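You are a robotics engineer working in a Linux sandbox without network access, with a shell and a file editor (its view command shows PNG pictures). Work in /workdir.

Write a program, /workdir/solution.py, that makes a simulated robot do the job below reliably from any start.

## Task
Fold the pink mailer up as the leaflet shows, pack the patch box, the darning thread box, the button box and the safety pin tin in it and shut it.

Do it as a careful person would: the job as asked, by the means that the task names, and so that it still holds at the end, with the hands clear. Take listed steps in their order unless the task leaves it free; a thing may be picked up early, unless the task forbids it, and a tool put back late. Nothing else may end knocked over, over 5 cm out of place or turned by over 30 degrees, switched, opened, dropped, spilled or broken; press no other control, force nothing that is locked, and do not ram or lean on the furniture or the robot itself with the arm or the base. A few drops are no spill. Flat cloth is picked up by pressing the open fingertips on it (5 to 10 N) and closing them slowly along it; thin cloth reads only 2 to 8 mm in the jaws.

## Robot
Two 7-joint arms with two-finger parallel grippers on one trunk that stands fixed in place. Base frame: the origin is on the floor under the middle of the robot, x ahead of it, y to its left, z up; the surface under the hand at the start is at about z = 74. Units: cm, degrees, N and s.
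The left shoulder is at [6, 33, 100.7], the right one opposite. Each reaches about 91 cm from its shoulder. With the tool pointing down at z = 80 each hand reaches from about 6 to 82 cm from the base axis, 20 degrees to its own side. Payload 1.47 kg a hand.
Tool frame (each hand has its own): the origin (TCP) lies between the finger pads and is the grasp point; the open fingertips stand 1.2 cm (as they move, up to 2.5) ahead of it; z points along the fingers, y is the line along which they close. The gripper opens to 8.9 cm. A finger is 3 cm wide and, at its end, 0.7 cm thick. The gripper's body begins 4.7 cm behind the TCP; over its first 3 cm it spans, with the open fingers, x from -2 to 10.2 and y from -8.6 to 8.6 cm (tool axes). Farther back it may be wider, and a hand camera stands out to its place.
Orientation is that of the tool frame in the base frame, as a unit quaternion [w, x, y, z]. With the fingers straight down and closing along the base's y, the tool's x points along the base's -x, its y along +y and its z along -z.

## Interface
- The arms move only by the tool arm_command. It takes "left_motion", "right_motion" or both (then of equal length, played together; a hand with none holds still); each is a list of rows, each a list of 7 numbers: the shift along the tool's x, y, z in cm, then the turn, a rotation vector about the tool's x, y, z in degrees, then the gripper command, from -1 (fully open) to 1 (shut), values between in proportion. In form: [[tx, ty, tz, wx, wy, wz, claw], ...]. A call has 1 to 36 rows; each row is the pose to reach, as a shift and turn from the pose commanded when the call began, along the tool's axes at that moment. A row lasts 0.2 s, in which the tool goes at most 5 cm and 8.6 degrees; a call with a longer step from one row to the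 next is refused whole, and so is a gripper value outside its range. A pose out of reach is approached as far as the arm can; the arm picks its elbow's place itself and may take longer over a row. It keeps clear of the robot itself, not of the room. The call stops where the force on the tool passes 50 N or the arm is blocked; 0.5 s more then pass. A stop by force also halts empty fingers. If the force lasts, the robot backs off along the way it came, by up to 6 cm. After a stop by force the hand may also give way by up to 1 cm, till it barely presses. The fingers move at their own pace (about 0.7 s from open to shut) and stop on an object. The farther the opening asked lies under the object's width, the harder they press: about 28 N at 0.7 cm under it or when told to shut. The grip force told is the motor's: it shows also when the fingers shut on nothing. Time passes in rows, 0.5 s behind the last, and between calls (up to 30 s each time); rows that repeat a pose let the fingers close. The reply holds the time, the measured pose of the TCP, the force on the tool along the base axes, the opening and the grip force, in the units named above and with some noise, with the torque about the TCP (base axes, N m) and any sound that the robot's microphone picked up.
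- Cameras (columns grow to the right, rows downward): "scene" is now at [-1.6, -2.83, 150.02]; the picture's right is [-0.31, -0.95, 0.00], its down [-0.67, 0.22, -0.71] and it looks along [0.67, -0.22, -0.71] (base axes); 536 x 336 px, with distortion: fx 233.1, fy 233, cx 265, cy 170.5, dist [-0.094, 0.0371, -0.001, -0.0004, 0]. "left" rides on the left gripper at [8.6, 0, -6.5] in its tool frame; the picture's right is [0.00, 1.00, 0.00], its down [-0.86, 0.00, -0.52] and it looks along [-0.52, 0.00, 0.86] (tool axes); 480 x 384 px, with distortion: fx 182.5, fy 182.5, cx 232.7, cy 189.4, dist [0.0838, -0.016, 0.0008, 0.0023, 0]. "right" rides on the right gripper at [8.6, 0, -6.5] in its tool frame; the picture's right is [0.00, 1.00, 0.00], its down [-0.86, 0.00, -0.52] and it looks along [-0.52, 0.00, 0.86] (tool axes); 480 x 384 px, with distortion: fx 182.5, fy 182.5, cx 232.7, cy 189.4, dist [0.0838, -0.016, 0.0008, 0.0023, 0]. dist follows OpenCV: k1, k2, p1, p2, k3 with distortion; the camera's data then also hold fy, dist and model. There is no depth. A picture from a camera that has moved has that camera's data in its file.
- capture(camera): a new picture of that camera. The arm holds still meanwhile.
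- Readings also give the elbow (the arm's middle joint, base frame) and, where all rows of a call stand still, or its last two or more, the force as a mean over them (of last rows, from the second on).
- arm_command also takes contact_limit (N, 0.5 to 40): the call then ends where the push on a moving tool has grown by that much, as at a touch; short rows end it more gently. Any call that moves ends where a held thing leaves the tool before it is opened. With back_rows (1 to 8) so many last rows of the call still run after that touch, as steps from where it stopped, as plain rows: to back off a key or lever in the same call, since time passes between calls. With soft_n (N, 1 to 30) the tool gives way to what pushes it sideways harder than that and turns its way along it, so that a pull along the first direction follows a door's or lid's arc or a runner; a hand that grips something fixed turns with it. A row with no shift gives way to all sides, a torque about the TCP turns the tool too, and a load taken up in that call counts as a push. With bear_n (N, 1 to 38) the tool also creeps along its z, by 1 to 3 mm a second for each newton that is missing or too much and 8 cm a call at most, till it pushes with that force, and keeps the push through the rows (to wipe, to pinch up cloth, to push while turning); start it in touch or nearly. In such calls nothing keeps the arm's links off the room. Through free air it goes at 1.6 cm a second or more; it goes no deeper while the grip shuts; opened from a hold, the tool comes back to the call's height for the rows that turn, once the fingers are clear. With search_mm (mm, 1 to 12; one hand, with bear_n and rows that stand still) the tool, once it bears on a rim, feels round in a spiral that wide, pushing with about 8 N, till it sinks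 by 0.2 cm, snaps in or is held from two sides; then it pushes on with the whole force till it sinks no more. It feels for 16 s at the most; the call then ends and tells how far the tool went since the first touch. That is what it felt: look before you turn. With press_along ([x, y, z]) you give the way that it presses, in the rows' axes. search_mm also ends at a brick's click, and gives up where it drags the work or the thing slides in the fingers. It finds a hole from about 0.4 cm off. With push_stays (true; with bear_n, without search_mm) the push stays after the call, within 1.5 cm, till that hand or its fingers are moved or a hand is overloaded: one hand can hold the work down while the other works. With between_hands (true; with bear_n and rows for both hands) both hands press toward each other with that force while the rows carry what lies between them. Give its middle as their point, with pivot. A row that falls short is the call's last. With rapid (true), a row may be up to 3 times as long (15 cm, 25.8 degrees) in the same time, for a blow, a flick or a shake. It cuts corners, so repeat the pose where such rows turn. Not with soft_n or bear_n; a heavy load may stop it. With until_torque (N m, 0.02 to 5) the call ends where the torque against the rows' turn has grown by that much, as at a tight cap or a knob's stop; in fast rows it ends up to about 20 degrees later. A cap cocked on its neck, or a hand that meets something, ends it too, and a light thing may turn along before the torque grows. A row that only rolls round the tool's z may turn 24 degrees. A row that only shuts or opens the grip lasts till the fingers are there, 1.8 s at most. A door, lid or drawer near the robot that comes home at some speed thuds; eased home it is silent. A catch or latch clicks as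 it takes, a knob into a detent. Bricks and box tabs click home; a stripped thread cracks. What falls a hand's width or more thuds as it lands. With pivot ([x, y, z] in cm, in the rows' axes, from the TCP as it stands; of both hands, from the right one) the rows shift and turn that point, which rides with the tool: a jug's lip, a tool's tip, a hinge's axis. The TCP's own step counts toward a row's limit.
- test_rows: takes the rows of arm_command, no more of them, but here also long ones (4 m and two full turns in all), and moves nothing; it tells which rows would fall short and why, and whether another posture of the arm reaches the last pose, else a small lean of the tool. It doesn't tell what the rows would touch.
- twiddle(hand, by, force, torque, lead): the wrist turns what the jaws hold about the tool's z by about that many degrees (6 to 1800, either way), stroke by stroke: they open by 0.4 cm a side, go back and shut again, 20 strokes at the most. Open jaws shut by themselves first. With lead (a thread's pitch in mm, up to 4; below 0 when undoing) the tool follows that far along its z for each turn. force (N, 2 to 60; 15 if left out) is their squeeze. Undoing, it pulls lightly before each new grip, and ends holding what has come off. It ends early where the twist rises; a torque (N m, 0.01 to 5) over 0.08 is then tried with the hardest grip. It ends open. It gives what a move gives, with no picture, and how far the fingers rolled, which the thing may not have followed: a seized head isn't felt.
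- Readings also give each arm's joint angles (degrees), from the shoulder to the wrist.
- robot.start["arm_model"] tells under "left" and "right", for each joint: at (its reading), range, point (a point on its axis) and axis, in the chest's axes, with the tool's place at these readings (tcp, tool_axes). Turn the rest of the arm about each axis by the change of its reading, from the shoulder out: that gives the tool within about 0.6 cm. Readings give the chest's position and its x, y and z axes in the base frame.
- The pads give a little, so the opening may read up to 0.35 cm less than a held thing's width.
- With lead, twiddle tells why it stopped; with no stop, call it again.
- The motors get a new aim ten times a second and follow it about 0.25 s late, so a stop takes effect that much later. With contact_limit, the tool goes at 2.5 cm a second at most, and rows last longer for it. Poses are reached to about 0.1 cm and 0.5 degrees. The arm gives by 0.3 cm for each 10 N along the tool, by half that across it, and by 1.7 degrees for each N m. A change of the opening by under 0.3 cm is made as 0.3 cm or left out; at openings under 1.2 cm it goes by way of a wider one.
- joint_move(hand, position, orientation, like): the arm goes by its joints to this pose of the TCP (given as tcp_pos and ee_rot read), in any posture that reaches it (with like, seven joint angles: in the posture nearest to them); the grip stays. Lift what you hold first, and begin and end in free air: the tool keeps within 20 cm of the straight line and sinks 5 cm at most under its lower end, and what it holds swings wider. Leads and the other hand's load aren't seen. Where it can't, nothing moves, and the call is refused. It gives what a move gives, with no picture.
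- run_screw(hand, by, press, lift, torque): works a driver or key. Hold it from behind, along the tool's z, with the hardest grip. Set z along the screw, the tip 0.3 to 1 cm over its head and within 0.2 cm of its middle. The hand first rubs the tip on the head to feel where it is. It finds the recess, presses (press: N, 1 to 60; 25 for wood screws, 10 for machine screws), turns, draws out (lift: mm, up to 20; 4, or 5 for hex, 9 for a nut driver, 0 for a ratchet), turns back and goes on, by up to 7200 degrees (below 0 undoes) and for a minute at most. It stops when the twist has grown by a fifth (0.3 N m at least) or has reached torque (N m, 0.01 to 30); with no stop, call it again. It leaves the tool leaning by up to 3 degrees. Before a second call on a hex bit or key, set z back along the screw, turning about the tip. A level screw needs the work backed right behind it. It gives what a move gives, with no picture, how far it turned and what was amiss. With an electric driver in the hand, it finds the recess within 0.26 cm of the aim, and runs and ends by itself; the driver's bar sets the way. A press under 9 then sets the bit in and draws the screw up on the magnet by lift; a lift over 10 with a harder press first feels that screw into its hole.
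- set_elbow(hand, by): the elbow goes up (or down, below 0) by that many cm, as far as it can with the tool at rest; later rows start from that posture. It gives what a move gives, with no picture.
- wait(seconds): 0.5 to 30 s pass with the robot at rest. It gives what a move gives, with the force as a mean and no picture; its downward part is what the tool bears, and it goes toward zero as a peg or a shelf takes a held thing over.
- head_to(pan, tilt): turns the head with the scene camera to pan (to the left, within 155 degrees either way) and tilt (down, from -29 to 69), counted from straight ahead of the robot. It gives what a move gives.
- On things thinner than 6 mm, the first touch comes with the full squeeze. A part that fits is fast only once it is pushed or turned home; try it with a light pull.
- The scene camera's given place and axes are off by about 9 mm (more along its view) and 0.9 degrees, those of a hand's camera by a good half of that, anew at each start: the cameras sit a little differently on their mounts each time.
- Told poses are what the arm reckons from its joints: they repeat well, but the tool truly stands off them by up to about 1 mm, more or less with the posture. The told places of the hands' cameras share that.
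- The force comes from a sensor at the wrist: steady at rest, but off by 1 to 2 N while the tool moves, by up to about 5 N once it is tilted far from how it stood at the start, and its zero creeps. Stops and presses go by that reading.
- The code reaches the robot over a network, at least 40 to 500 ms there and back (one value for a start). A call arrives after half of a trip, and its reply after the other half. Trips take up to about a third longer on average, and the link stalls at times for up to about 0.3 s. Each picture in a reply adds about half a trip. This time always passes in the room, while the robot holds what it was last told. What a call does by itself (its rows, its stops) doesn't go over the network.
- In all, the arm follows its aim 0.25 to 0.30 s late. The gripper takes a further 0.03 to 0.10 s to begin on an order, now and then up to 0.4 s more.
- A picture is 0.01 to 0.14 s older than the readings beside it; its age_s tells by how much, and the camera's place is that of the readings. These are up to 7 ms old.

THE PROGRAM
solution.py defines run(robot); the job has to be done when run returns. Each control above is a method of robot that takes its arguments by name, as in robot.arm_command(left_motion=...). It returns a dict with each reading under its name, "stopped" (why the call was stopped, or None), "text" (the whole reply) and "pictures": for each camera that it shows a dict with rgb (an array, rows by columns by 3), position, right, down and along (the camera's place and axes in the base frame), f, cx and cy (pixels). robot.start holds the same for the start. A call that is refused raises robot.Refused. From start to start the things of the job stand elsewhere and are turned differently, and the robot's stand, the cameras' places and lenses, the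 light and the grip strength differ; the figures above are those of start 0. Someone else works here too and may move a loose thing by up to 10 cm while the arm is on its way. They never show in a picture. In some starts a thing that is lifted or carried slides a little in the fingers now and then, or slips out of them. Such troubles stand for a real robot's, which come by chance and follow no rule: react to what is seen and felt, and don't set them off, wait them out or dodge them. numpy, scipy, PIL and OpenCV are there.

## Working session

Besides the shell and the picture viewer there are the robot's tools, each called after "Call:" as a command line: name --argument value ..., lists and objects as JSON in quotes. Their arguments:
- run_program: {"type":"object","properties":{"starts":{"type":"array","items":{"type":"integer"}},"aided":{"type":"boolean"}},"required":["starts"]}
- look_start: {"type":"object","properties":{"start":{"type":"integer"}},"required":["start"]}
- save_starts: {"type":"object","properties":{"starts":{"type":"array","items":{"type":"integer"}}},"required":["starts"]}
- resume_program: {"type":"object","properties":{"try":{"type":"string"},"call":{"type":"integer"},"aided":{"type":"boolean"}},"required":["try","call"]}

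Start 0 reads:
clock: 0.0
left_tcp_pos: [42.39, 18.61, 105.86]
left_ee_rot: [0.0, -0.001, 1.0, 0.0]
left_contact_force: [0.0, 0.0, 0.0]
left_torque: [0.0, 0.0, 0.0]
left_width: 8.9
left_gripper_force: 0.1
left_joint angles: [38.8, -17.7, -14.7, 119.3, -4.5, 77.9, -154.2]
left_elbow: [3.59, 36.63, 130.19]
right_tcp_pos: [48.55, -28.23, 101.64]
right_ee_rot: [0.001, 0.0, 1.0, 0.001]
right_contact_force: [0.0, 0.0, 0.0]
right_torque: [0.0, 0.0, 0.0]
right_width: 8.9
right_gripper_force: 0.0
right_joint angles: [71.9, -19.8, -57.7, 118.6, -17.4, 72.9, -159.1]
right_elbow: [8.0, -41.31, 129.2]
chest position: [0.01, -0.0, 100.71]
chest axes: [[1.0, 0.0004, 0.0], [-0.0004, 1.0, 0.0], [0.0, 0.0, 1.0]]
head pan, tilt: [-18.2, 44.9]
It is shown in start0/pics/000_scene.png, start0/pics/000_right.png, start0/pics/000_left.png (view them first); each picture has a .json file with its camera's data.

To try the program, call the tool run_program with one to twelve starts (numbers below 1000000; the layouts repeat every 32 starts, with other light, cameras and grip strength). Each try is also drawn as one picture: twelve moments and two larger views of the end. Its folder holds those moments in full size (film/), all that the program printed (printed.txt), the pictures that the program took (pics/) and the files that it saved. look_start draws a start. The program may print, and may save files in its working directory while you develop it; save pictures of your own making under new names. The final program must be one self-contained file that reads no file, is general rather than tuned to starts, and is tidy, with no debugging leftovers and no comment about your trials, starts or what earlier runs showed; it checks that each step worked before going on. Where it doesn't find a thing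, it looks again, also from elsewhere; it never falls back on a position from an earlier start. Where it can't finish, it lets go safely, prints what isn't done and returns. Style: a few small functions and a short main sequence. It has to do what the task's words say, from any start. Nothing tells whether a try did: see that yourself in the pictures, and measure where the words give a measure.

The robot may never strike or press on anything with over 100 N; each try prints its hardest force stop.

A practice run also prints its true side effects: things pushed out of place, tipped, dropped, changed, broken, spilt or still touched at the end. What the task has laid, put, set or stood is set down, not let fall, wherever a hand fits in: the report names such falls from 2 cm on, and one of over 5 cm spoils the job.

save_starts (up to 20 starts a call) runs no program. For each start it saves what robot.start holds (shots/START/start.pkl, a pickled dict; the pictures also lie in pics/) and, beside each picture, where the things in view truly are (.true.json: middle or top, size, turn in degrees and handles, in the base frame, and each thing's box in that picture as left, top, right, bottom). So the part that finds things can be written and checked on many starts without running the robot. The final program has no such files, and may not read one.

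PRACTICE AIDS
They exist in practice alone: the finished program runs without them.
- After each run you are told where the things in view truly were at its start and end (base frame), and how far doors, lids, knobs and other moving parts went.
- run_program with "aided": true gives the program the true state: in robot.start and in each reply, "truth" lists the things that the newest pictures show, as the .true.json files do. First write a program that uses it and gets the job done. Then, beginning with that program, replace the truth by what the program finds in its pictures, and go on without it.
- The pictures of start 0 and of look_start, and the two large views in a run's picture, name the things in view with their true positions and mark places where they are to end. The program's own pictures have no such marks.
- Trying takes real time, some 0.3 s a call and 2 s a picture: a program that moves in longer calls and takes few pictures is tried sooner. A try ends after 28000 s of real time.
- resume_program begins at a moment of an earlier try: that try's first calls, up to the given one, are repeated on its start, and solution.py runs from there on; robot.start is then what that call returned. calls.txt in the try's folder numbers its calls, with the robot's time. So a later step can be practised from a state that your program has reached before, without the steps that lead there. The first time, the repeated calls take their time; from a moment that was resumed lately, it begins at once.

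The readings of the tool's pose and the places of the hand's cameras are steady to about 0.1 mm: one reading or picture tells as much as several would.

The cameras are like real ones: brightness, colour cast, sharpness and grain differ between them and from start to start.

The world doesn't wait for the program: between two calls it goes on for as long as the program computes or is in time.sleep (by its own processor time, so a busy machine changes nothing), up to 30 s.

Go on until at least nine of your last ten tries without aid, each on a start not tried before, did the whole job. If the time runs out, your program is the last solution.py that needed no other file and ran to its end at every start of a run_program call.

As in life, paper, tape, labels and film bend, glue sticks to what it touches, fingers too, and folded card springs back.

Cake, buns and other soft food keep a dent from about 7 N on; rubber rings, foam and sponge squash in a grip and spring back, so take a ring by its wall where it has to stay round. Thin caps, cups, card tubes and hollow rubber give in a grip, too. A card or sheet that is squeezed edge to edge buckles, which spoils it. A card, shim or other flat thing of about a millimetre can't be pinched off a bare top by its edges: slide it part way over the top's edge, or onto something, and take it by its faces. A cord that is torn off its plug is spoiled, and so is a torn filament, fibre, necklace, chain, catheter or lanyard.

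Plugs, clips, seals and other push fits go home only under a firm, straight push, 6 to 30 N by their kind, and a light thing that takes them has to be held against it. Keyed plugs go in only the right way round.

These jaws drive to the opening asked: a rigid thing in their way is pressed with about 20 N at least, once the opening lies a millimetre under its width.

```bash
cd /workdir; ls -laR . | head -50; cat start0/pics/*.json; nproc; free -g; python3 -V
```

```text
.:
total 16
drwxr-xr-x  4 agent agent 4096 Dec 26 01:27 .
drwxr-xr-x 22 root  root  4096 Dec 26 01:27 ..
drwxr-xr-x  2 agent agent 4096 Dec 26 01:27 pics
drwxr-xr-x  3 agent agent 4096 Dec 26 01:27 start0

./pics:
total 8
drwxr-xr-x 2 agent agent 4096 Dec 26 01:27 .
drwxr-xr-x 4 agent agent 4096 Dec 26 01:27 ..

./start0:
total 12
drwxr-xr-x 3 agent agent 4096 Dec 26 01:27 .
drwxr-xr-x 4 agent agent 4096 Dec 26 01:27 ..
drwxr-xr-x 2 agent agent 4096 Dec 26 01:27 pics

./start0/pics:
total 820
drwxr-xr-x 2 agent agent   4096 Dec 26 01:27 .
drwxr-xr-x 3 agent agent   4096 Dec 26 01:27 ..
-rw-r--r-- 1 agent agent    270 Jan  1  1970 000_left.json
-rw-r--r-- 1 agent agent 256858 Jan  1  1970 000_left.png
-rw-r--r-- 1 agent agent    269 Jan  1  1970 000_right.json
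-rw-r--r-- 1 agent agent 286199 Jan  1  1970 000_right.png
-rw-r--r-- 1 agent agent    273 Jan  1  1970 000_scene.json
-rw-r--r-- 1 agent agent 271966 Jan  1  1970 000_scene.png
{"position": [33.67, 18.51, 112.26], "right": [-0.001, 1.0, -0.001], "down": [0.8558, 0.0013, 0.5173], "along": [0.5173, -0.0003, -0.8558], "f": 182.5, "cx": 232.7, "cy": 189.4, "fy": 182.5, "dist": [0.0838, -0.016, 0.0008, 0.0023, 0], "model": "radial", "age_s": 0.017}{"position": [39.76, -28.33, 108.04], "right": [0.0003, 1.0, 0.0005], "down": [0.855, -0.0006, 0.5187], "along": [0.5187, 0.0003, -0.855], "f": 182.5, "cx": 232.7, "cy": 189.4, "fy": 182.5, "dist": [0.0838, -0.016, 0.0008, 0.0023, 0], "model": "radial", "age_s": 0.029}{"position": [-1.6, -2.83, 150.02], "right": [-0.312, -0.9501, 0.0], "down": [-0.6703, 0.2202, -0.7086], "along": [0.6733, -0.2211, -0.7056], "f": 233.1, "cx": 265.0, "cy": 170.5, "fy": 233.0, "dist": [-0.094, 0.0371, -0.001, -0.0004, 0], "model": "radial", "age_s": 0.027}2
               total        used        free      shared  buff/cache   available
Mem:               3           0           3           0           0           3
Swap:              0           0           0
Python 3.13.15
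```

View /workdir/start0/pics/000_scene.png

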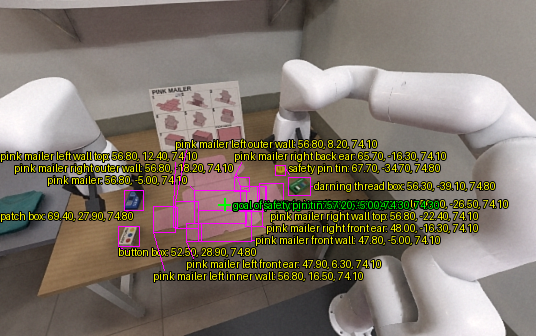

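View /workdir/start0/pics/000_right.png

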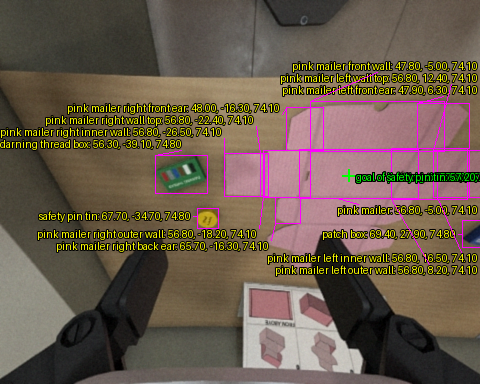

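View /workdir/start0/pics/000_left.png

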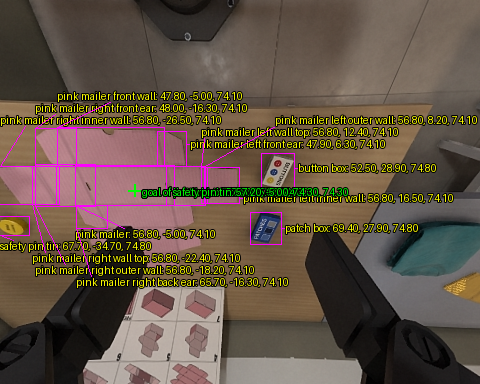

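Call:
save_starts --starts '[0,1,2,3,4,5,6,7,8,9,10,11,12,13,14,15,16,17,18,19]'

```text
shots/0: start.pkl, pics/000_scene.true.json, pics/000_right.true.json, pics/000_left.true.json
shots/1: start.pkl, pics/000_scene.true.json, pics/000_right.true.json, pics/000_left.true.json
shots/2: start.pkl, pics/000_scene.true.json, pics/000_right.true.json, pics/000_left.true.json
shots/3: start.pkl, pics/000_scene.true.json, pics/000_right.true.json, pics/000_left.true.json
shots/4: start.pkl, pics/000_scene.true.json, pics/000_right.true.json, pics/000_left.true.json
shots/5: start.pkl, pics/000_scene.true.json, pics/000_right.true.json, pics/000_left.true.json
shots/6: start.pkl, pics/000_scene.true.json, pics/000_right.true.json, pics/000_left.true.json
shots/7: start.pkl, pics/000_scene.true.json, pics/000_right.true.json, pics/000_left.true.json
shots/8: start.pkl, pics/000_scene.true.json, pics/000_right.true.json, pics/000_left.true.json
shots/9: start.pkl, pics/000_scene.true.json, pics/000_right.true.json, pics/000_left.true.json
shots/10: start.pkl, pics/000_scene.true.json, pics/000_right.true.json, pics/000_left.true.json
shots/11: start.pkl, pics/000_scene.true.json, pics/000_right.true.json, pics/000_left.true.json
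shots/12: start.pkl, pics/000_scene.true.json, pics/000_right.true.json, pics/000_left.true.json
shots/13: start.pkl, pics/000_scene.true.json, pics/000_right.true.json, pics/000_left.true.json
shots/14: start.pkl, pics/000_scene.true.json, pics/000_right.true.json, pics/000_left.true.json
shots/15: start.pkl, pics/000_scene.true.json, pics/000_right.true.json, pics/000_left.true.json
shots/16: start.pkl, pics/000_scene.true.json, pics/000_right.true.json, pics/000_left.true.json
shots/17: start.pkl, pics/000_scene.true.json, pics/000_right.true.json, pics/000_left.true.json
shots/18: start.pkl, pics/000_scene.true.json, pics/000_right.true.json, pics/000_left.true.json
shots/19: start.pkl, pics/000_scene.true.json, pics/000_right.true.json, pics/000_left.true.json
```

Call:
look_start --start 1

```text
clock: 0.0
left_tcp_pos: [43.6, 15.52, 105.08]
left_ee_rot: [0.0, -0.001, 1.0, 0.0]
left_contact_force: [0.0, 0.0, 0.0]
left_torque: [0.0, 0.0, 0.0]
left_width: 8.88
left_gripper_force: 0.0
left_joint angles: [38.9, -12.8, -12.4, 116.3, -2.8, 76.2, -152.5]
left_elbow: [5.5, 34.8, 130.41]
right_tcp_pos: [43.59, -15.56, 103.97]
right_ee_rot: [0.0, 0.0, 1.0, 0.0]
right_contact_force: [0.0, 0.0, 0.0]
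right_torque: [0.0, 0.0, 0.0]
right_width: 8.88
right_gripper_force: 0.1
right_joint angles: [83.1, -20.9, -49.8, 117.7, -16.3, 76.8, -140.9]
right_elbow: [9.08, -40.7, 129.3]
chest position: [0.02, -0.01, 100.7]
chest axes: [[1.0, 0.0004, 0.0], [-0.0004, 1.0, 0.0], [0.0, 0.0, 1.0]]
head pan, tilt: [0.9, 51.7]
pictures: runs/002_start1/pics/000_scene.png, runs/002_start1/pics/000_right.png, runs/002_start1/pics/000_left.png
```

```bash
cd /workdir; ls shots/0 shots/0/pics; python3 -c "
import json,pickle
for c in ['scene','left','right']:
    d=json.load(open(f'shots/0/pics/000_{c}.true.json'))
    print(c, type(d))
    for t in (d if isinstance(d,list) else d.items()): print(t)
d=pickle.load(open('shots/0/start.pkl','rb'))
for k,v in d.items():
    if k!='pictures': print(k,v)
print({k:{a:b for a,b in v.items() if a!='rgb'} for k,v in d['pictures'].items()})
"; pip list 2>/dev/null
```

```text
shots/0:
pics
start.pkl

shots/0/pics:
000_left.json
000_left.png
000_left.true.json
000_right.json
000_right.png
000_right.true.json
000_scene.json
000_scene.png
000_scene.true.json
scene <class 'dict'>
('time_s', 0.0)
('things', [{'name': 'pink mailer', 'centre': [56.8, -5.0, 74.1], 'size': [18.6, 10.3, 0.3], 'yaw': -90.0, 'tilt': 0, 'foot_top_z': [74.0, 74.3], 'box': [194, 190, 246, 223]}, {'name': 'patch box', 'centre': [69.4, 27.9, 74.8], 'size': [9.0, 5.2, 1.6], 'yaw': 165.0, 'tilt': 0, 'foot_top_z': [74.0, 75.6], 'box': [124, 190, 143, 210]}, {'name': 'pink mailer inside', 'top': [57.2, -5.0, 74.3], 'size': [14.2, 7.6], 'yaw': -90.0}, {'name': 'darning thread box', 'centre': [56.3, -39.1, 74.8], 'size': [8.5, 5.0, 1.7], 'yaw': -70.0, 'tilt': 0, 'foot_top_z': [74.0, 75.7], 'box': [288, 177, 310, 195]}, {'name': 'button box', 'centre': [52.5, 28.9, 74.8], 'size': [7.0, 4.4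, 1.6], 'yaw': -16.0, 'tilt': 0, 'foot_top_z': [74.0, 75.6], 'box': [118, 226, 139, 246]}, {'name': 'safety pin tin', 'centre': [67.7, -34.7, 74.8], 'size': [4.8, 4.8, 1.6], 'yaw': -20.0, 'tilt': 0, 'foot_top_z': [74.0, 75.6], 'box': [275, 165, 285, 175]}, {'name': 'pink mailer right inner wall', 'centre': [56.8, -26.5, 74.1], 'handles': [[56.8, -29.5, 74.1]], 'moves': 'turns', 'axis': [-1.0, 0.0, 0.0], 'pivot': [56.8, -22.7, 74.1], 'now': 0.0, 'shut_open': [90.0, 0.0], 'box': [259, 183, 283, 204]}, {'name': 'pink mailer right wall top', 'centre': [56.8, -22.4, 74.1], 'moves': 'turns', 'axis': [-1.0, 0.0, 0.0], 'pivot': [56.8, -22.0, 74.1], 'now': 0.0, 'shut_open': [90.0, 0.0], 'box': [257, 186, 266, 204]}, {'name': 'pink mailer right front ear', 'centre': [48.0, -16.3, 74.1], 'handles': [[48.3, -17.9, 74.1]], 'moves': 'turns', 'axis': [-1.0, 0.0, 0.0], 'pivot': [47.7, -14.0, 74.1], 'now': -0.0, 'shut_open': [90.0, 0.0], 'box': [245, 208, 262, 226]}, {'name': 'pink mailer right outer wall', 'centre': [56.8, -18.2, 74.1], 'moves': 'turns', 'axis': [-1.0, 0.0, 0.0], 'pivot': [56.8, -14.3, 74.1], 'now': -0.0, 'shut_open': [90.0, 0.0], 'box': [240, 186, 265, 211]}, {'name': 'pink mailer left front ear', 'centre': [47.9, 6.3, 74.1], 'handles': [[48.3, 8.0, 74.1]], 'moves': 'turns', 'axis': [1.0, 0.0, 0.0], 'pivot': [47.7, 4.0, 74.1], 'now': -0.0, 'shut_open': [90.0, 0.0], 'box': [186, 223, 201, 241]}, {'name': 'pink mailer right back ear', 'centre': [65.7, -16.3, 74.1], 'handles': [[65.3, -17.9, 74.1]], 'moves': 'turns', 'axis': [-1.0, 0.0, 0.0], 'pivot': [65.9, -14.0, 74.1], 'now': 0.0, 'shut_open': [90.0, 0.0], 'box': [234, 177, 249, 191]}, {'name': 'pink mailer left inner wall', 'centre': [56.8, 16.5, 74.1], 'handles': [[56.8, 19.5, 74.1]], 'moves': 'turns', 'axis': [1.0,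 0.0, 0.0], 'pivot': [56.8, 12.7, 74.1], 'now': 0.0, 'shut_open': [90.0, 0.0], 'box': [153, 206, 175, 232]}, {'name': 'pink mailer left wall top', 'centre': [56.8, 12.4, 74.1], 'moves': 'turns', 'axis': [1.0, 0.0, 0.0], 'pivot': [56.8, 12.1, 74.1], 'now': 0.0, 'shut_open': [90.0, 0.0], 'box': [173, 207, 177, 227]}, {'name': 'pink mailer front wall', 'centre': [47.8, -5.0, 74.1], 'moves': 'turns', 'axis': [0.0, 1.0, 0.0], 'pivot': [51.7, -5.0, 74.1], 'now': -0.0, 'shut_open': [90.0, 0.0], 'box': [198, 210, 251, 241]}, {'name': 'pink mailer left outer wall', 'centre': [56.8, 8.2, 74.1], 'moves': 'turns', 'axis': [1.0, 0.0, 0.0], 'pivot': [56.8, 4.4, 74.1], 'now': -0.0, 'shut_open': [90.0, 0.0], 'box': [175, 201, 198, 228]}])
left <class 'dict'>
('time_s', 0.0)
('things', [{'name': 'pink mailer', 'centre': [56.8, -5.0, 74.1], 'size': [18.6, 10.3, 0.3], 'yaw': -90.0, 'tilt': 0, 'foot_top_z': [74.0, 74.3], 'box': [75, 165, 174, 205]}, {'name': 'patch box', 'centre': [69.4, 27.9, 74.8], 'size': [9.0, 5.2, 1.6], 'yaw': 165.0, 'tilt': 0, 'foot_top_z': [74.0, 75.6], 'box': [250, 212, 281, 244]}, {'name': 'pink mailer inside', 'top': [57.2, -5.0, 74.3], 'size': [14.2, 7.6], 'yaw': -90.0}, {'name': 'darning thread box', 'centre': [56.3, -39.1, 74.8], 'size': [8.5, 5.0, 1.7], 'yaw': -70.0, 'tilt': 0, 'foot_top_z': [74.0, 75.7]}, {'name': 'button box', 'centre': [52.5, 28.9, 74.8], 'size': [7.0, 4.4, 1.6], 'yaw': -16.0, 'tilt': 0, 'foot_top_z': [74.0, 75.6], 'box': [261, 153, 294, 189]}, {'name': 'safety pin tin', 'centre': [67.7, -34.7, 74.8], 'size': [4.8, 4.8, 1.6], 'yaw': -20.0, 'tilt': 0, 'foot_top_z': [74.0, 75.6], 'box': [-2, 216, 29, 235]}, {'name': 'pink mailer right inner wall', 'centre': [56.8, -26.5, 74.1], 'handles': [[56.8, -29.5, 74.1]], 'moves': 'turns', 'axis': [-1.0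, 0.0, 0.0], 'pivot': [56.8, -22.7, 74.1], 'now': 0.0, 'shut_open': [90.0, 0.0], 'box': [-6, 166, 56, 204]}, {'name': 'pink mailer right wall top', 'centre': [56.8, -22.4, 74.1], 'moves': 'turns', 'axis': [-1.0, 0.0, 0.0], 'pivot': [56.8, -22.0, 74.1], 'now': 0.0, 'shut_open': [90.0, 0.0], 'box': [32, 166, 59, 204]}, {'name': 'pink mailer right front ear', 'centre': [48.0, -16.3, 74.1], 'handles': [[48.3, -17.9, 74.1]], 'moves': 'turns', 'axis': [-1.0, 0.0, 0.0], 'pivot': [47.7, -14.0, 74.1], 'now': -0.0, 'shut_open': [90.0, 0.0], 'box': [35, 128, 76, 164]}, {'name': 'pink mailer right outer wall', 'centre': [56.8, -18.2, 74.1], 'moves': 'turns', 'axis': [-1.0, 0.0, 0.0], 'pivot': [56.8, -14.3, 74.1], 'now': -0.0, 'shut_open': [90.0, 0.0], 'box': [35, 164, 95, 206]}, {'name': 'pink mailer left front ear', 'centre': [47.9, 6.3, 74.1], 'handles': [[48.3, 8.0, 74.1]], 'moves': 'turns', 'axis': [1.0, 0.0, 0.0], 'pivot': [47.7, 4.0, 74.1], 'now': -0.0, 'shut_open': [90.0, 0.0], 'box': [157, 131, 186, 166]}, {'name': 'pink mailer right back ear', 'centre': [65.7, -16.3, 74.1], 'handles': [[65.3, -17.9, 74.1]], 'moves': 'turns', 'axis': [-1.0, 0.0, 0.0], 'pivot': [65.9, -14.0, 74.1], 'now': 0.0, 'shut_open': [90.0, 0.0], 'box': [76, 205, 107, 228]}, {'name': 'pink mailer left inner wall', 'centre': [56.8, 16.5, 74.1], 'handles': [[56.8, 19.5, 74.1]], 'moves': 'turns', 'axis': [1.0, 0.0, 0.0], 'pivot': [56.8, 12.7, 74.1], 'now': 0.0, 'shut_open': [90.0, 0.0], 'box': [204, 167, 239, 203]}, {'name': 'pink mailer left wall top', 'centre': [56.8, 12.4, 74.1], 'moves': 'turns', 'axis': [1.0, 0.0, 0.0], 'pivot': [56.8, 12.1, 74.1], 'now': 0.0, 'shut_open': [90.0, 0.0], 'box': [201, 167, 207, 203]}, {'name': 'pink mailer front wall', 'centre': [47.8, -5.0, 74.1], 'moves': 'turns', 'axis':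 [0.0, 1.0, 0.0], 'pivot': [51.7, -5.0, 74.1], 'now': -0.0, 'shut_open': [90.0, 0.0], 'box': [57, 127, 164, 166]}, {'name': 'pink mailer left outer wall', 'centre': [56.8, 8.2, 74.1], 'moves': 'turns', 'axis': [1.0, 0.0, 0.0], 'pivot': [56.8, 4.4, 74.1], 'now': -0.0, 'shut_open': [90.0, 0.0], 'box': [166, 166, 205, 205]}])
right <class 'dict'>
('time_s', 0.0)
('things', [{'name': 'pink mailer', 'centre': [56.8, -5.0, 74.1], 'size': [18.6, 10.3, 0.3], 'yaw': -90.0, 'tilt': 0, 'foot_top_z': [74.0, 74.3], 'box': [299, 149, 418, 198]}, {'name': 'patch box', 'centre': [69.4, 27.9, 74.8], 'size': [9.0, 5.2, 1.6], 'yaw': 165.0, 'tilt': 0, 'foot_top_z': [74.0, 75.6], 'box': [462, 220, 485, 247]}, {'name': 'pink mailer inside', 'top': [57.2, -5.0, 74.3], 'size': [14.2, 7.6], 'yaw': -90.0}, {'name': 'darning thread box', 'centre': [56.3, -39.1, 74.8], 'size': [8.5, 5.0, 1.7], 'yaw': -70.0, 'tilt': 0, 'foot_top_z': [74.0, 75.7], 'box': [155, 155, 207, 193]}, {'name': 'button box', 'centre': [52.5, 28.9, 74.8], 'size': [7.0, 4.4, 1.6], 'yaw': -16.0, 'tilt': 0, 'foot_top_z': [74.0, 75.6]}, {'name': 'safety pin tin', 'centre': [67.7, -34.7, 74.8], 'size': [4.8, 4.8, 1.6], 'yaw': -20.0, 'tilt': 0, 'foot_top_z': [74.0, 75.6], 'box': [197, 208, 218, 228]}, {'name': 'pink mailer right inner wall', 'centre': [56.8, -26.5, 74.1], 'handles': [[56.8, -29.5, 74.1]], 'moves': 'turns', 'axis': [-1.0, 0.0, 0.0], 'pivot': [56.8, -22.7, 74.1], 'now': 0.0, 'shut_open': [90.0, 0.0], 'box': [224, 153, 264, 196]}, {'name': 'pink mailer right wall top', 'centre': [56.8, -22.4, 74.1], 'moves': 'turns', 'axis': [-1.0, 0.0, 0.0], 'pivot': [56.8, -22.0, 74.1], 'now': 0.0, 'shut_open': [90.0, 0.0], 'box': [260, 153, 268, 196]}, {'name': 'pink mailer right front ear', 'centre': [48.0, -16.3, 74.1], 'handles':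 [[48.3, -17.9, 74.1]], 'moves': 'turns', 'axis': [-1.0, 0.0, 0.0], 'pivot': [47.7, -14.0, 74.1], 'now': -0.0, 'shut_open': [90.0, 0.0], 'box': [286, 107, 323, 150]}, {'name': 'pink mailer right outer wall', 'centre': [56.8, -18.2, 74.1], 'moves': 'turns', 'axis': [-1.0, 0.0, 0.0], 'pivot': [56.8, -14.3, 74.1], 'now': -0.0, 'shut_open': [90.0, 0.0], 'box': [263, 150, 310, 197]}, {'name': 'pink mailer left front ear', 'centre': [47.9, 6.3, 74.1], 'handles': [[48.3, 8.0, 74.1]], 'moves': 'turns', 'axis': [1.0, 0.0, 0.0], 'pivot': [47.7, 4.0, 74.1], 'now': -0.0, 'shut_open': [90.0, 0.0], 'box': [417, 103, 469, 148]}, {'name': 'pink mailer right back ear', 'centre': [65.7, -16.3, 74.1], 'handles': [[65.3, -17.9, 74.1]], 'moves': 'turns', 'axis': [-1.0, 0.0, 0.0], 'pivot': [65.9, -14.0, 74.1], 'now': 0.0, 'shut_open': [90.0, 0.0], 'box': [275, 197, 300, 223]}, {'name': 'pink mailer left inner wall', 'centre': [56.8, 16.5, 74.1], 'handles': [[56.8, 19.5, 74.1]], 'moves': 'turns', 'axis': [1.0, 0.0, 0.0], 'pivot': [56.8, 12.7, 74.1], 'now': 0.0, 'shut_open': [90.0, 0.0], 'box': [437, 150, 485, 197]}, {'name': 'pink mailer left wall top', 'centre': [56.8, 12.4, 74.1], 'moves': 'turns', 'axis': [1.0, 0.0, 0.0], 'pivot': [56.8, 12.1, 74.1], 'now': 0.0, 'shut_open': [90.0, 0.0], 'box': [433, 150, 469, 197]}, {'name': 'pink mailer front wall', 'centre': [47.8, -5.0, 74.1], 'moves': 'turns', 'axis': [0.0, 1.0, 0.0], 'pivot': [51.7, -5.0, 74.1], 'now': -0.0, 'shut_open': [90.0, 0.0], 'box': [310, 101, 444, 151]}, {'name': 'pink mailer left outer wall', 'centre': [56.8, 8.2, 74.1], 'moves': 'turns', 'axis': [1.0, 0.0, 0.0], 'pivot': [56.8, 4.4, 74.1], 'now': -0.0, 'shut_open': [90.0, 0.0], 'box': [391, 148, 467, 199]}])
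stopped None
text clock: 0.0
left_tcp_pos: [42.39, 18.61, 105.86]
left_ee_rot: [0.0, -0.001, 1.0, 0.0]
left_contact_force: [0.0, 0.0, 0.0]
left_torque: [0.0, 0.0, 0.0]
left_width: 8.9
left_gripper_force: 0.1
left_joint angles: [38.8, -17.7, -14.7, 119.3, -4.5, 77.9, -154.2]
left_elbow: [3.59, 36.63, 130.19]
right_tcp_pos: [48.55, -28.23, 101.64]
right_ee_rot: [0.001, 0.0, 1.0, 0.001]
right_contact_force: [0.0, 0.0, 0.0]
right_torque: [0.0, 0.0, 0.0]
right_width: 8.9
right_gripper_force: 0.0
right_joint angles: [71.9, -19.8, -57.7, 118.6, -17.4, 72.9, -159.1]
right_elbow: [8.0, -41.31, 129.2]
chest position: [0.01, -0.0, 100.71]
chest axes: [[1.0, 0.0004, 0.0], [-0.0004, 1.0, 0.0], [0.0, 0.0, 1.0]]
head pan, tilt: [-18.2, 44.9]
clock 0.0
left_tcp_pos [42.39, 18.61, 105.86]
left_ee_rot [0.0, -0.001, 1.0, 0.0]
left_contact_force [0.0, 0.0, 0.0]
left_torque [0.0, 0.0, 0.0]
left_width 8.9
left_gripper_force 0.1
left_joint angles [38.8, -17.7, -14.7, 119.3, -4.5, 77.9, -154.2]
left_elbow [3.59, 36.63, 130.19]
right_tcp_pos [48.55, -28.23, 101.64]
right_ee_rot [0.001, 0.0, 1.0, 0.001]
right_contact_force [0.0, 0.0, 0.0]
right_torque [0.0, 0.0, 0.0]
right_width 8.9
right_gripper_force 0.0
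right_joint angles [71.9, -19.8, -57.7, 118.6, -17.4, 72.9, -159.1]
right_elbow [8.0, -41.31, 129.2]
chest position [0.01, -0.0, 100.71]
chest axes [[1.0, 0.0004, 0.0], [-0.0004, 1.0, 0.0], [0.0, 0.0, 1.0]]
head pan, tilt [-18.2, 44.9]
arm_model {'left': {'at': [38.85, -17.72, -14.72, 119.29, -4.52, 77.9, -154.19], 'range': [[-175.0, 175.0], [-116.0, 118.0], [-175.0, 175.0], [-3.0, 181.0], [-175.0, 175.0], [-95.0, 178.0], [-175.0, 175.0]], 'point': [[6.0, 33.0, 0.0], [6.0, 33.0, 0.0], [-0.94, 38.59, 27.91], [3.66, 36.6, 29.46], [35.55, 21.9, 29.84], [35.55, 21.9, 29.84], [42.39, 18.59, 20.14]], 'axis': [[0.0, 0.0, -1.0], [0.6273, 0.7788, 0.0], [0.237, -0.1909, -0.9526], [0.4182, 0.905, -0.0773], [-0.8807, 0.4249, 0.2093], [0.4344, 0.9007, -0.0002], [-0.0003, 0.0004, 1.0]], 'slides': [False, False, False, False, False, False, False], 'tcp': [42.4, 18.58, 5.17], 'tool_axes': [[-1.0, -0.0011, -0.0003], [-0.0011, 1.0, -0.0004], [0.0003, -0.0004, -1.0]]}, 'right': {'at': [71.85, -19.78, -57.74, 118.62, -17.39, 72.88, -159.05], 'range': [[-175.0, 175.0], [-116.0, 118.0], [-175.0, 175.0], [-3.0, 181.0], [-175.0, 175.0], [-95.0, 178.0], [-175.0, 175.0]], 'point': [[6.0, -33.0, 0.0], [6.0, -33.0, 0.0], [2.91, -42.42, 27.57], [7.95, -41.3, 28.52], [41.39, -30.98, 25.58], [41.39, -30.98, 25.58], [48.51, -28.26, 15.9]], 'axis': [[0.0, 0.0, 1.0], [-0.9502, 0.3115, 0.0], [-0.1054, -0.3216, 0.941], [-0.2594, 0.9224, 0.2861], [0.8932, 0.3418, -0.2922], [-0.3573, 0.934, 0.0004], [0.0019, 0.0011, -1.0]], 'slides': [False, False, False, False, False, False, False], 'tcp': [48.54, -28.24, 0.92], 'tool_axes': [[-1.0, 0.0002, -0.0019], [0.0002, 1.0, 0.0011], [0.0019, 0.0011, -1.0]]}}
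{'scene': {'position': array([ -1.6 ,  -2.83, 150.02]), 'right': array([-0.312 , -0.9501,  0.    ]), 'down': array([-0.6703,  0.2202, -0.7086]), 'along': array([ 0.6733, -0.2211, -0.7056]), 'f': 233.1, 'cx': 265.0, 'cy': 170.5, 'fy': 233.0, 'dist': array([-0.094 ,  0.0371, -0.001 , -0.0004,  0.    ]), 'model': 'radial', 'age_s': 0.027}, 'right': {'position': array([ 39.76, -28.33, 108.04]), 'right': array([3.e-04, 1.e+00, 5.e-04]), 'down': array([ 8.550e-01, -6.000e-04,  5.187e-01]), 'along': array([ 5.187e-01,  3.000e-04, -8.550e-01]), 'f': 182.5, 'cx': 232.7, 'cy': 189.4, 'fy': 182.5, 'dist': array([ 0.0838, -0.016 ,  0.0008,  0.0023,  0.    ]), 'model': 'radial', 'age_s': 0.029}, 'left': {'position': array([ 33.67,  18.51, 112.26]), 'right': array([-0.001,  1.   , -0.001]), 'down': array([0.8558, 0.0013, 0.5173]), 'along': array([ 5.173e-01, -3.000e-04, -8.558e-01]), 'f': 182.5, 'cx': 232.7, 'cy': 189.4, 'fy': 182.5, 'dist': array([ 0.0838, -0.016 ,  0.0008,  0.0023,  0.    ]), 'model': 'radial', 'age_s': 0.017}}
```

Call:
save_starts --starts '[20,21,22,23,24,25,26,27,28,29,30,31]'

```text
shots/20: start.pkl, pics/000_scene.true.json, pics/000_right.true.json, pics/000_left.true.json
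shots/21: start.pkl, pics/000_scene.true.json, pics/000_right.true.json, pics/000_left.true.json
shots/22: start.pkl, pics/000_scene.true.json, pics/000_right.true.json, pics/000_left.true.json
shots/23: start.pkl, pics/000_scene.true.json, pics/000_right.true.json, pics/000_left.true.json
shots/24: start.pkl, pics/000_scene.true.json, pics/000_right.true.json, pics/000_left.true.json
shots/25: start.pkl, pics/000_scene.true.json, pics/000_right.true.json, pics/000_left.true.json
shots/26: start.pkl, pics/000_scene.true.json, pics/000_right.true.json, pics/000_left.true.json
shots/27: start.pkl, pics/000_scene.true.json, pics/000_right.true.json, pics/000_left.true.json
shots/28: start.pkl, pics/000_scene.true.json, pics/000_right.true.json, pics/000_left.true.json
shots/29: start.pkl, pics/000_scene.true.json, pics/000_right.true.json, pics/000_left.true.json
shots/30: start.pkl, pics/000_scene.true.json, pics/000_right.true.json, pics/000_left.true.json
shots/31: start.pkl, pics/000_scene.true.json, pics/000_right.true.json, pics/000_left.true.json
```

```bash
cd /workdir; python3 -c "
import json,pickle
from PIL import Image
for s in range(32):
    T={}
    for c in ['scene','left','right']:
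        d=json.load(open(f'shots/{s}/pics/000_{c}.true.json'))
        for t in d['things']: T[t['name']]=t
    d=pickle.load(open(f'shots/{s}/start.pkl','rb'))
    print(s, d['left_tcp_pos'], d['right_tcp_pos'], d['chest position'])
    for n,t in T.items():
        if 'size' in t: print('    ',n,t.get('centre',t.get('top')),t['size'],t['yaw'])
" | head -240; python3 -c "import numba" ; python3 -c "import mujoco"; python3 -c "import matplotlib"; python3 -c "import cv2,scipy,numpy; print(cv2.__version__,scipy.__version__,numpy.__version__)"; which gcc g++ cc
```

```text
0 [42.39, 18.61, 105.86] [48.55, -28.23, 101.64] [0.01, -0.0, 100.71]
     pink mailer [56.8, -5.0, 74.1] [18.6, 10.3, 0.3] -90.0
     patch box [69.4, 27.9, 74.8] [9.0, 5.2, 1.6] 165.0
     pink mailer inside [57.2, -5.0, 74.3] [14.2, 7.6] -90.0
     darning thread box [56.3, -39.1, 74.8] [8.5, 5.0, 1.7] -70.0
     button box [52.5, 28.9, 74.8] [7.0, 4.4, 1.6] -16.0
     safety pin tin [67.7, -34.7, 74.8] [4.8, 4.8, 1.6] -20.0
1 [43.6, 15.52, 105.08] [43.59, -15.56, 103.97] [0.02, -0.01, 100.7]
     pink mailer [61.7, -2.0, 74.1] [18.6, 10.3, 0.3] 55.0
     patch box [62.4, 37.2, 74.8] [9.0, 5.2, 1.6] 39.0
     pink mailer inside [61.4, -1.8, 74.3] [14.2, 7.6] 55.0
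     darning thread box [53.3, -32.0, 74.8] [8.5, 5.0, 1.7] 96.0
     button box [47.2, 38.7, 74.8] [7.0, 4.4, 1.6] 143.0
     safety pin tin [64.3, -34.0, 74.8] [4.8, 4.8, 1.6] -42.0
2 [42.28, 18.94, 102.86] [47.88, -25.79, 100.68] [0.0, -0.01, 100.71]
     pink mailer [46.8, 0.0, 74.1] [18.6, 10.3, 0.3] -90.0
     patch box [52.3, 34.4, 74.8] [9.0, 5.2, 1.6] 44.0
     pink mailer inside [47.2, 0.0, 74.3] [14.2, 7.6] -90.0
     darning thread box [45.9, -35.9, 74.8] [8.5, 5.0, 1.7] -141.0
     button box [41.7, 39.8, 74.8] [7.0, 4.4, 1.6] 61.0
     safety pin tin [55.7, -36.3, 74.8] [4.8, 4.8, 1.6] -67.0
3 [38.28, 8.18, 107.5] [44.96, -28.3, 98.56] [0.0, 0.0, 100.69]
     pink mailer [53.9, -9.6, 74.1] [18.6, 10.3, 0.3] -84.0
     patch box [63.3, 21.2, 74.8] [9.0, 5.2, 1.6] -162.0
     pink mailer inside [54.3, -9.6, 74.3] [14.2, 7.6] -84.0
     darning thread box [49.1, -47.8, 74.8] [8.5, 5.0, 1.7] -81.0
     button box [49.4, 24.4, 74.8] [7.0, 4.4, 1.6] -76.0
     safety pin tin [61.0, -50.2, 74.8] [4.8, 4.8, 1.6] -165.0
4 [43.19, 16.62, 101.19] [44.0, -14.3, 101.25] [0.01, -0.0, 100.68]
     pink mailer [51.7, 6.6, 74.1] [18.6, 10.3, 0.3] -80.0
     patch box [62.3, 30.4, 74.8] [9.0, 5.2, 1.6] -113.0
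     pink mailer inside [52.1, 6.7, 74.3] [14.2, 7.6] -80.0
     darning thread box [47.5, -36.4, 74.8] [8.5, 5.0, 1.7] -23.0
     button box [49.6, 39.9, 74.8] [7.0, 4.4, 1.6] -171.0
     safety pin tin [63.5, -31.8, 74.8] [4.8, 4.8, 1.6] 85.0
5 [47.25, 22.45, 98.27] [56.32, -29.96, 97.98] [0.01, 0.02, 100.7]
     pink mailer [46.8, -1.0, 74.1] [18.6, 10.3, 0.3] -95.0
     patch box [59.3, 31.0, 74.8] [9.0, 5.2, 1.6] 140.0
     pink mailer inside [47.2, -1.1, 74.3] [14.2, 7.6] -95.0
     darning thread box [43.5, -33.9, 74.8] [8.5, 5.0, 1.7] -55.0
     button box [47.7, 31.1, 74.8] [7.0, 4.4, 1.6] 89.0
     safety pin tin [54.9, -31.3, 74.8] [4.8, 4.8, 1.6] -40.0
6 [44.57, 12.43, 102.29] [39.79, -23.69, 108.35] [0.0, 0.01, 100.7]
     pink mailer [51.8, -10.0, 74.1] [18.6, 10.3, 0.3] -90.0
     patch box [62.0, 20.5, 74.8] [9.0, 5.2, 1.6] 78.0
     pink mailer inside [52.2, -10.0, 74.3] [14.2, 7.6] -90.0
     darning thread box [51.5, -51.9, 74.8] [8.5, 5.0, 1.7] 149.0
     button box [51.7, 23.3, 74.8] [7.0, 4.4, 1.6] 98.0
     safety pin tin [62.6, -38.9, 74.8] [4.8, 4.8, 1.6] 93.0
7 [42.39, 18.56, 106.47] [43.87, -14.65, 99.09] [0.01, -0.0, 100.71]
     pink mailer [56.8, 2.1, 74.1] [18.6, 10.3, 0.3] -89.0
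     patch box [67.0, 30.9, 74.8] [9.0, 5.2, 1.6] 92.0
     pink mailer inside [57.2, 2.1, 74.3] [14.2, 7.6] -89.0
     darning thread box [57.6, -36.7, 74.8] [8.5, 5.0, 1.7] 86.0
     button box [55.1, 35.6, 74.8] [7.0, 4.4, 1.6] 15.0
     safety pin tin [68.9, -39.7, 74.8] [4.8, 4.8, 1.6] 98.0
8 [44.44, 13.11, 101.39] [46.83, -29.59, 102.7] [0.01, -0.01, 100.7]
     pink mailer [52.8, -9.2, 74.1] [18.6, 10.3, 0.3] -67.0
     patch box [62.5, 29.8, 74.8] [9.0, 5.2, 1.6] 28.0
     pink mailer inside [53.1, -9.0, 74.3] [14.2, 7.6] -67.0
     darning thread box [46.7, -41.0, 74.8] [8.5, 5.0, 1.7] 103.0
     button box [46.0, 34.3, 74.8] [7.0, 4.4, 1.6] 72.0
     safety pin tin [61.1, -39.0, 74.8] [4.8, 4.8, 1.6] -25.0
9 [40.91, 27.73, 102.46] [53.63, -6.38, 102.64] [-0.01, -0.0, 100.69]
     pink mailer [51.8, 10.0, 74.1] [18.6, 10.3, 0.3] -90.0
     patch box [64.0, 49.4, 74.8] [9.0, 5.2, 1.6] -63.0
     pink mailer inside [52.2, 10.0, 74.3] [14.2, 7.6] -90.0
     darning thread box [46.7, -27.6, 74.8] [8.5, 5.0, 1.7] -97.0
     button box [50.3, 41.7, 74.8] [7.0, 4.4, 1.6] -167.0
     safety pin tin [57.9, -23.9, 74.8] [4.8, 4.8, 1.6] -49.0
10 [48.11, 25.0, 98.19] [46.18, -18.86, 99.1] [0.0, 0.01, 100.71]
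     pink mailer [63.2, -5.9, 74.1] [18.6, 10.3, 0.3] 21.0
     patch box [69.2, 37.5, 74.8] [9.0, 5.2, 1.6] 140.0
     pink mailer inside [63.0, -5.5, 74.3] [14.2, 7.6] 21.0
     darning thread box [51.2, -31.4, 74.8] [8.5, 5.0, 1.7] -28.0
     button box [58.6, 36.3, 74.8] [7.0, 4.4, 1.6] -165.0
     safety pin tin [64.1, -32.3, 74.8] [4.8, 4.8, 1.6] -32.0
11 [44.65, 12.14, 105.08] [54.33, -32.2, 99.43] [-0.01, 0.02, 100.7]
     pink mailer [51.9, -3.1, 74.1] [18.6, 10.3, 0.3] -94.0
     patch box [59.3, 35.9, 74.8] [9.0, 5.2, 1.6] 36.0
     pink mailer inside [52.3, -3.1, 74.3] [14.2, 7.6] -94.0
     darning thread box [51.4, -37.2, 74.8] [8.5, 5.0, 1.7] 140.0
     button box [48.5, 31.4, 74.8] [7.0, 4.4, 1.6] 149.0
     safety pin tin [63.1, -39.1, 74.8] [4.8, 4.8, 1.6] -49.0
12 [43.95, 14.51, 98.39] [49.68, -24.44, 100.61] [0.01, -0.01, 100.69]
     pink mailer [70.4, -1.2, 74.1] [18.6, 10.3, 0.3] 93.0
     patch box [67.2, 38.4, 74.8] [9.0, 5.2, 1.6] -88.0
     pink mailer inside [70.0, -1.3, 74.3] [14.2, 7.6] 93.0
     darning thread box [52.9, -35.5, 74.8] [8.5, 5.0, 1.7] -124.0
     button box [54.8, 32.5, 74.8] [7.0, 4.4, 1.6] -89.0
     safety pin tin [67.4, -32.1, 74.8] [4.8, 4.8, 1.6] -156.0
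13 [43.96, 14.53, 105.29] [39.92, -23.57, 107.23] [-0.02, 0.01, 100.69]
     pink mailer [58.9, -7.7, 74.1] [18.6, 10.3, 0.3] 137.0
     patch box [63.9, 19.6, 74.8] [9.0, 5.2, 1.6] -3.0
     pink mailer inside [58.6, -8.0, 74.3] [14.2, 7.6] 137.0
     darning thread box [50.5, -42.3, 74.8] [8.5, 5.0, 1.7] -96.0
     button box [48.5, 20.1, 74.8] [7.0, 4.4, 1.6] 155.0
     safety pin tin [63.5, -40.6, 74.8] [4.8, 4.8, 1.6] -173.0
14 [43.76, 14.93, 103.84] [38.07, -26.36, 108.35] [-0.0, -0.01, 100.72]
     pink mailer [54.1, -8.2, 74.1] [18.6, 10.3, 0.3] -146.0
     patch box [59.3, 27.4, 74.8] [9.0, 5.2, 1.6] -71.0
     pink mailer inside [54.3, -8.5, 74.3] [14.2, 7.6] -146.0
     darning thread box [41.1, -44.3, 74.8] [8.5, 5.0, 1.7] 76.0
     button box [45.2, 20.1, 74.8] [7.0, 4.4, 1.6] 164.0
     safety pin tin [52.6, -40.5, 74.8] [4.8, 4.8, 1.6] 69.0
15 [42.66, 17.95, 101.39] [45.86, -22.57, 101.02] [-0.01, -0.02, 100.7]
     pink mailer [56.7, 1.1, 74.1] [18.6, 10.3, 0.3] -61.0
     patch box [69.6, 31.5, 74.8] [9.0, 5.2, 1.6] 116.0
     pink mailer inside [57.1, 1.3, 74.3] [14.2, 7.6] -61.0
     darning thread box [53.6, -37.4, 74.8] [8.5, 5.0, 1.7] -97.0
     button box [58.5, 25.1, 74.8] [7.0, 4.4, 1.6] 58.0
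     safety pin tin [69.1, -41.7, 74.8] [4.8, 4.8, 1.6] 70.0
16 [49.08, 9.4, 100.93] [43.24, -37.83, 107.18] [-0.02, -0.0, 100.7]
     pink mailer [50.7, -16.0, 74.2] [18.6, 10.3, 0.3] -137.0
     patch box [58.2, 23.4, 74.8] [9.0, 5.2, 1.6] -105.0
     pink mailer inside [50.9, -16.2, 74.3] [14.2, 7.6] -137.0
     darning thread box [42.5, -45.4, 74.8] [8.5, 5.0, 1.7] -52.0
     button box [42.9, 21.3, 74.8] [7.0, 4.4, 1.6] 102.0
     safety pin tin [53.6, -43.0, 74.8] [4.8, 4.8, 1.6] -27.0
17 [42.47, 18.55, 106.9] [52.16, -30.66, 98.32] [-0.0, -0.01, 100.69]
     pink mailer [51.8, -5.0, 74.1] [18.6, 10.3, 0.3] -90.0
     patch box [60.6, 33.1, 74.8] [9.0, 5.2, 1.6] 17.0
     pink mailer inside [52.2, -5.0, 74.3] [14.2, 7.6] -90.0
     darning thread box [49.6, -35.6, 74.8] [8.5, 5.0, 1.7] -172.0
     button box [47.4, 32.9, 74.8] [7.0, 4.4, 1.6] 1.0
     safety pin tin [60.4, -34.4, 74.8] [4.8, 4.8, 1.6] -56.0
18 [42.11, 19.04, 101.31] [53.95, -24.63, 99.08] [-0.02, 0.01, 100.69]
     pink mailer [68.7, 1.2, 74.1] [18.6, 10.3, 0.3] 52.0
     patch box [66.4, 39.7, 74.8] [9.0, 5.2, 1.6] 4.0
     pink mailer inside [68.4, 1.5, 74.3] [14.2, 7.6] 52.0
     darning thread box [56.1, -38.0, 74.8] [8.5, 5.0, 1.7] 40.0
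     button box [48.2, 43.6, 74.8] [7.0, 4.4, 1.6] 57.0
     safety pin tin [68.5, -38.6, 74.8] [4.8, 4.8, 1.6] -67.0
19 [38.6, 25.48, 108.27] [44.56, -12.2, 103.22] [0.01, 0.01, 100.7]
     pink mailer [46.8, 5.0, 74.1] [18.6, 10.3, 0.3] -90.0
     patch box [56.3, 35.4, 74.8] [9.0, 5.2, 1.6] 68.0
     pink mailer inside [47.2, 5.0, 74.3] [14.2, 7.6] -90.0
     darning thread box [42.7, -28.8, 74.8] [8.5, 5.0, 1.7] -16.0
     button box [43.5, 37.6, 74.8] [7.0, 4.4, 1.6] 9.0
     safety pin tin [53.8, -26.7, 74.8] [4.8, 4.8, 1.6] 160.0
20 [42.14, 19.15, 107.51] [42.72, -17.78, 104.19] [0.0, -0.0, 100.7]
     pink mailer [46.8, 0.0, 74.1] [18.6, 10.3, 0.3] -90.0
     patch box [53.9, 31.8, 74.8] [9.0, 5.2, 1.6] 95.0
     pink mailer inside [47.2, 0.0, 74.3] [14.2, 7.6] -90.0
     darning thread box [45.4, -39.1, 74.8] [8.5, 5.0, 1.7] 116.0
     button box [42.6, 39.4, 74.8] [7.0, 4.4, 1.6] -50.0
     safety pin tin [59.6, -31.6, 74.8] [4.8, 4.8, 1.6] -107.0
21 [38.9, 4.58, 107.49] [45.32, -33.85, 102.95] [-0.0, 0.02, 100.7]
     pink mailer [51.8, -10.0, 74.1] [18.6, 10.3, 0.3] -90.0
     patch box [63.7, 21.0, 74.8] [9.0, 5.2, 1.6] 4.0
     pink mailer inside [52.2, -10.0, 74.3] [14.2, 7.6] -90.0
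     darning thread box [50.2, -44.9, 74.8] [8.5, 5.0, 1.7] -98.0
     button box [45.7, 22.4, 74.8] [7.0, 4.4, 1.6] 156.0
     safety pin tin [60.5, -39.3, 74.8] [4.8, 4.8, 1.6] 83.0
22 [47.76, 10.51, 102.39] [42.96, -23.8, 103.84] [-0.02, 0.0, 100.71]
     pink mailer [51.8, -5.0, 74.1] [18.6, 10.3, 0.3] -90.0
     patch box [64.2, 24.2, 74.8] [9.0, 5.2, 1.6] 174.0
     pink mailer inside [52.2, -5.0, 74.3] [14.2, 7.6] -90.0
     darning thread box [46.0, -41.1, 74.8] [8.5, 5.0, 1.7] 8.0
     button box [53.5, 26.6, 74.8] [7.0, 4.4, 1.6] 51.0
     safety pin tin [62.4, -41.4, 74.8] [4.8, 4.8, 1.6] 85.0
23 [50.31, 19.39, 98.41] [46.31, -21.44, 98.58] [0.01, -0.01, 100.7]
     pink mailer [56.7, 0.3, 74.1] [18.6, 10.3, 0.3] -87.0
     patch box [66.5, 31.0, 74.8] [9.0, 5.2, 1.6] -105.0
     pink mailer inside [57.1, 0.3, 74.3] [14.2, 7.6] -87.0
     darning thread box [51.4, -31.1, 74.8] [8.5, 5.0, 1.7] 80.0
     button box [54.3, 37.2, 74.8] [7.0, 4.4, 1.6] -113.0
     safety pin tin [65.7, -32.3, 74.8] [4.8, 4.8, 1.6] 137.0
24 [43.22, 16.52, 105.26] [42.66, -17.97, 107.99] [0.0, -0.01, 100.71]
     pink mailer [56.7, 3.4, 74.1] [18.6, 10.3, 0.3] -94.0
     patch box [63.5, 36.1, 74.8] [9.0, 5.2, 1.6] 177.0
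     pink mailer inside [57.1, 3.4, 74.3] [14.2, 7.6] -94.0
     darning thread box [55.3, -27.3, 74.8] [8.5, 5.0, 1.7] -162.0
     button box [54.0, 40.5, 74.8] [7.0, 4.4, 1.6] 90.0
     safety pin tin [62.5, -35.1, 74.8] [4.8, 4.8, 1.6] 89.0
25 [42.69, 17.74, 107.77] [43.98, -22.65, 107.52] [0.0, -0.01, 100.7]
     pink mailer [51.9, -1.5, 74.1] [18.6, 10.3, 0.3] -96.0
     patch box [64.3, 32.6, 74.8] [9.0, 5.2, 1.6] -61.0
     pink mailer inside [52.3, -1.6, 74.3] [14.2, 7.6] -96.0
     darning thread box [49.6, -42.2, 74.8] [8.5, 5.0, 1.7] 109.0
     button box [45.9, 31.7, 74.8] [7.0, 4.4, 1.6] -27.0
     safety pin tin [63.3, -34.3, 74.8] [4.8, 4.8, 1.6] 54.0
26 [36.28, 28.76, 108.33] [44.71, -11.91, 100.97] [0.01, -0.02, 100.71]
     pink mailer [51.8, 16.8, 74.1] [18.6, 10.3, 0.3] -148.0
     patch box [54.8, 40.2, 74.8] [9.0, 5.2, 1.6] -117.0
     pink mailer inside [52.0, 16.4, 74.3] [14.2, 7.6] -148.0
     darning thread box [46.1, -29.1, 74.8] [8.5, 5.0, 1.7] 55.0
     button box [41.2, 49.2, 74.8] [7.0, 4.4, 1.6] -132.0
     safety pin tin [57.7, -25.0, 74.8] [4.8, 4.8, 1.6] -22.0
27 [40.98, 21.44, 107.79] [41.92, -19.61, 102.02] [-0.01, -0.0, 100.71]
     pink mailer [46.8, 3.8, 74.1] [18.6, 10.3, 0.3] -90.0
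     patch box [58.0, 34.4, 74.8] [9.0, 5.2, 1.6] 161.0
     pink mailer inside [47.2, 3.8, 74.3] [14.2, 7.6] -90.0
     darning thread box [42.9, -34.8, 74.8] [8.5, 5.0, 1.7] -91.0
     button box [46.3, 38.0, 74.8] [7.0, 4.4, 1.6] -65.0
     safety pin tin [56.6, -33.1, 74.8] [4.8, 4.8, 1.6] -173.0
28 [43.15, 16.62, 103.29] [42.71, -17.71, 103.95] [-0.01, 0.01, 100.71]
     pink mailer [62.5, -1.0, 74.1] [18.6, 10.3, 0.3] 32.0
     patch box [58.1, 43.2, 74.8] [9.0, 5.2, 1.6] -150.0
     pink mailer inside [62.3, -0.7, 74.3] [14.2, 7.6] 32.0
     darning thread box [49.2, -34.9, 74.8] [8.5, 5.0, 1.7] 13.0
     button box [47.2, 44.2, 74.8] [7.0, 4.4, 1.6] 115.0
     safety pin tin [58.7, -28.6, 74.8] [4.8, 4.8, 1.6] 71.0
29 [41.65, 20.2, 102.63] [48.51, -21.35, 97.82] [0.01, 0.0, 100.72]
     pink mailer [54.5, -5.7, 74.1] [18.6, 10.3, 0.3] -117.0
     patch box [62.0, 39.4, 74.8] [9.0, 5.2, 1.6] 59.0
     pink mailer inside [54.9, -5.9, 74.3] [14.2, 7.6] -117.0
     darning thread box [46.2, -37.6, 74.8] [8.5, 5.0, 1.7] 55.0
     button box [51.4, 37.3, 74.8] [7.0, 4.4, 1.6] -173.0
     safety pin tin [64.4, -35.3, 74.8] [4.8, 4.8, 1.6] 105.0
30 [36.82, 13.31, 107.92] [42.56, -26.1, 105.21] [-0.01, -0.0, 100.69]
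     pink mailer [51.9, -4.7, 74.1] [18.6, 10.3, 0.3] -102.0
     patch box [55.2, 29.6, 74.8] [9.0, 5.2, 1.6] -46.0
     pink mailer inside [52.3, -4.7, 74.3] [14.2, 7.6] -102.0
     darning thread box [43.1, -41.5, 74.8] [8.5, 5.0, 1.7] 48.0
     button box [41.5, 30.6, 74.8] [7.0, 4.4, 1.6] 49.0
     safety pin tin [59.4, -43.1, 74.8] [4.8, 4.8, 1.6] -149.0
31 [51.71, 20.27, 99.33] [47.76, -28.27, 101.21] [0.01, 0.0, 100.69]
     pink mailer [41.8, -5.0, 74.1] [18.6, 10.3, 0.3] -90.0
     patch box [51.7, 33.8, 74.8] [9.0, 5.2, 1.6] 12.0
     pink mailer inside [42.2, -5.0, 74.3] [14.2, 7.6] -90.0
     darning thread box [36.4, -39.7, 74.8] [8.5, 5.0, 1.7] -40.0
     button box [39.1, 30.8, 74.8] [7.0, 4.4, 1.6] 74.0
     safety pin tin [51.3, -40.8, 74.8] [4.8, 4.8, 1.6] -148.0
4.12.0 1.16.1 2.3.5Traceback (most recent call last):
  File "<string>", line 1, in <module>
    import numba
ModuleNotFoundError: No module named 'numba'
Traceback (most recent call last):
  File "<string>", line 1, in <module>
    import matplotlib
ModuleNotFoundError: No module named 'matplotlib'
which: no gcc in (/usr/local/sbin:/usr/local/bin:/usr/sbin:/usr/bin:/sbin:/bin)
which: no g++ in (/usr/local/sbin:/usr/local/bin:/usr/sbin:/usr/bin:/sbin:/bin)
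which: no cc in (/usr/local/sbin:/usr/local/bin:/usr/sbin:/usr/bin:/sbin:/bin)
```

```bash
cd /workdir; mkdir -p tmp; python3 -c "
import pickle,numpy as np
from PIL import Image
ims=[]
for s in range(0,12):
    d=pickle.load(open(f'shots/{s}/start.pkl','rb'))
    ims.append(d['pictures']['scene']['rgb'])
Image.fromarray(np.vstack([np.hstack(ims[i*3:i*3+3]) for i in range(4)])).save('tmp/m.png')
d=pickle.load(open(f'shots/0/start.pkl','rb'))
Image.fromarray(d['pictures']['scene']['rgb']).resize((1608,1008),Image.LANCZOS).save('tmp/s0.png')
"
```

```text
(no output)
```

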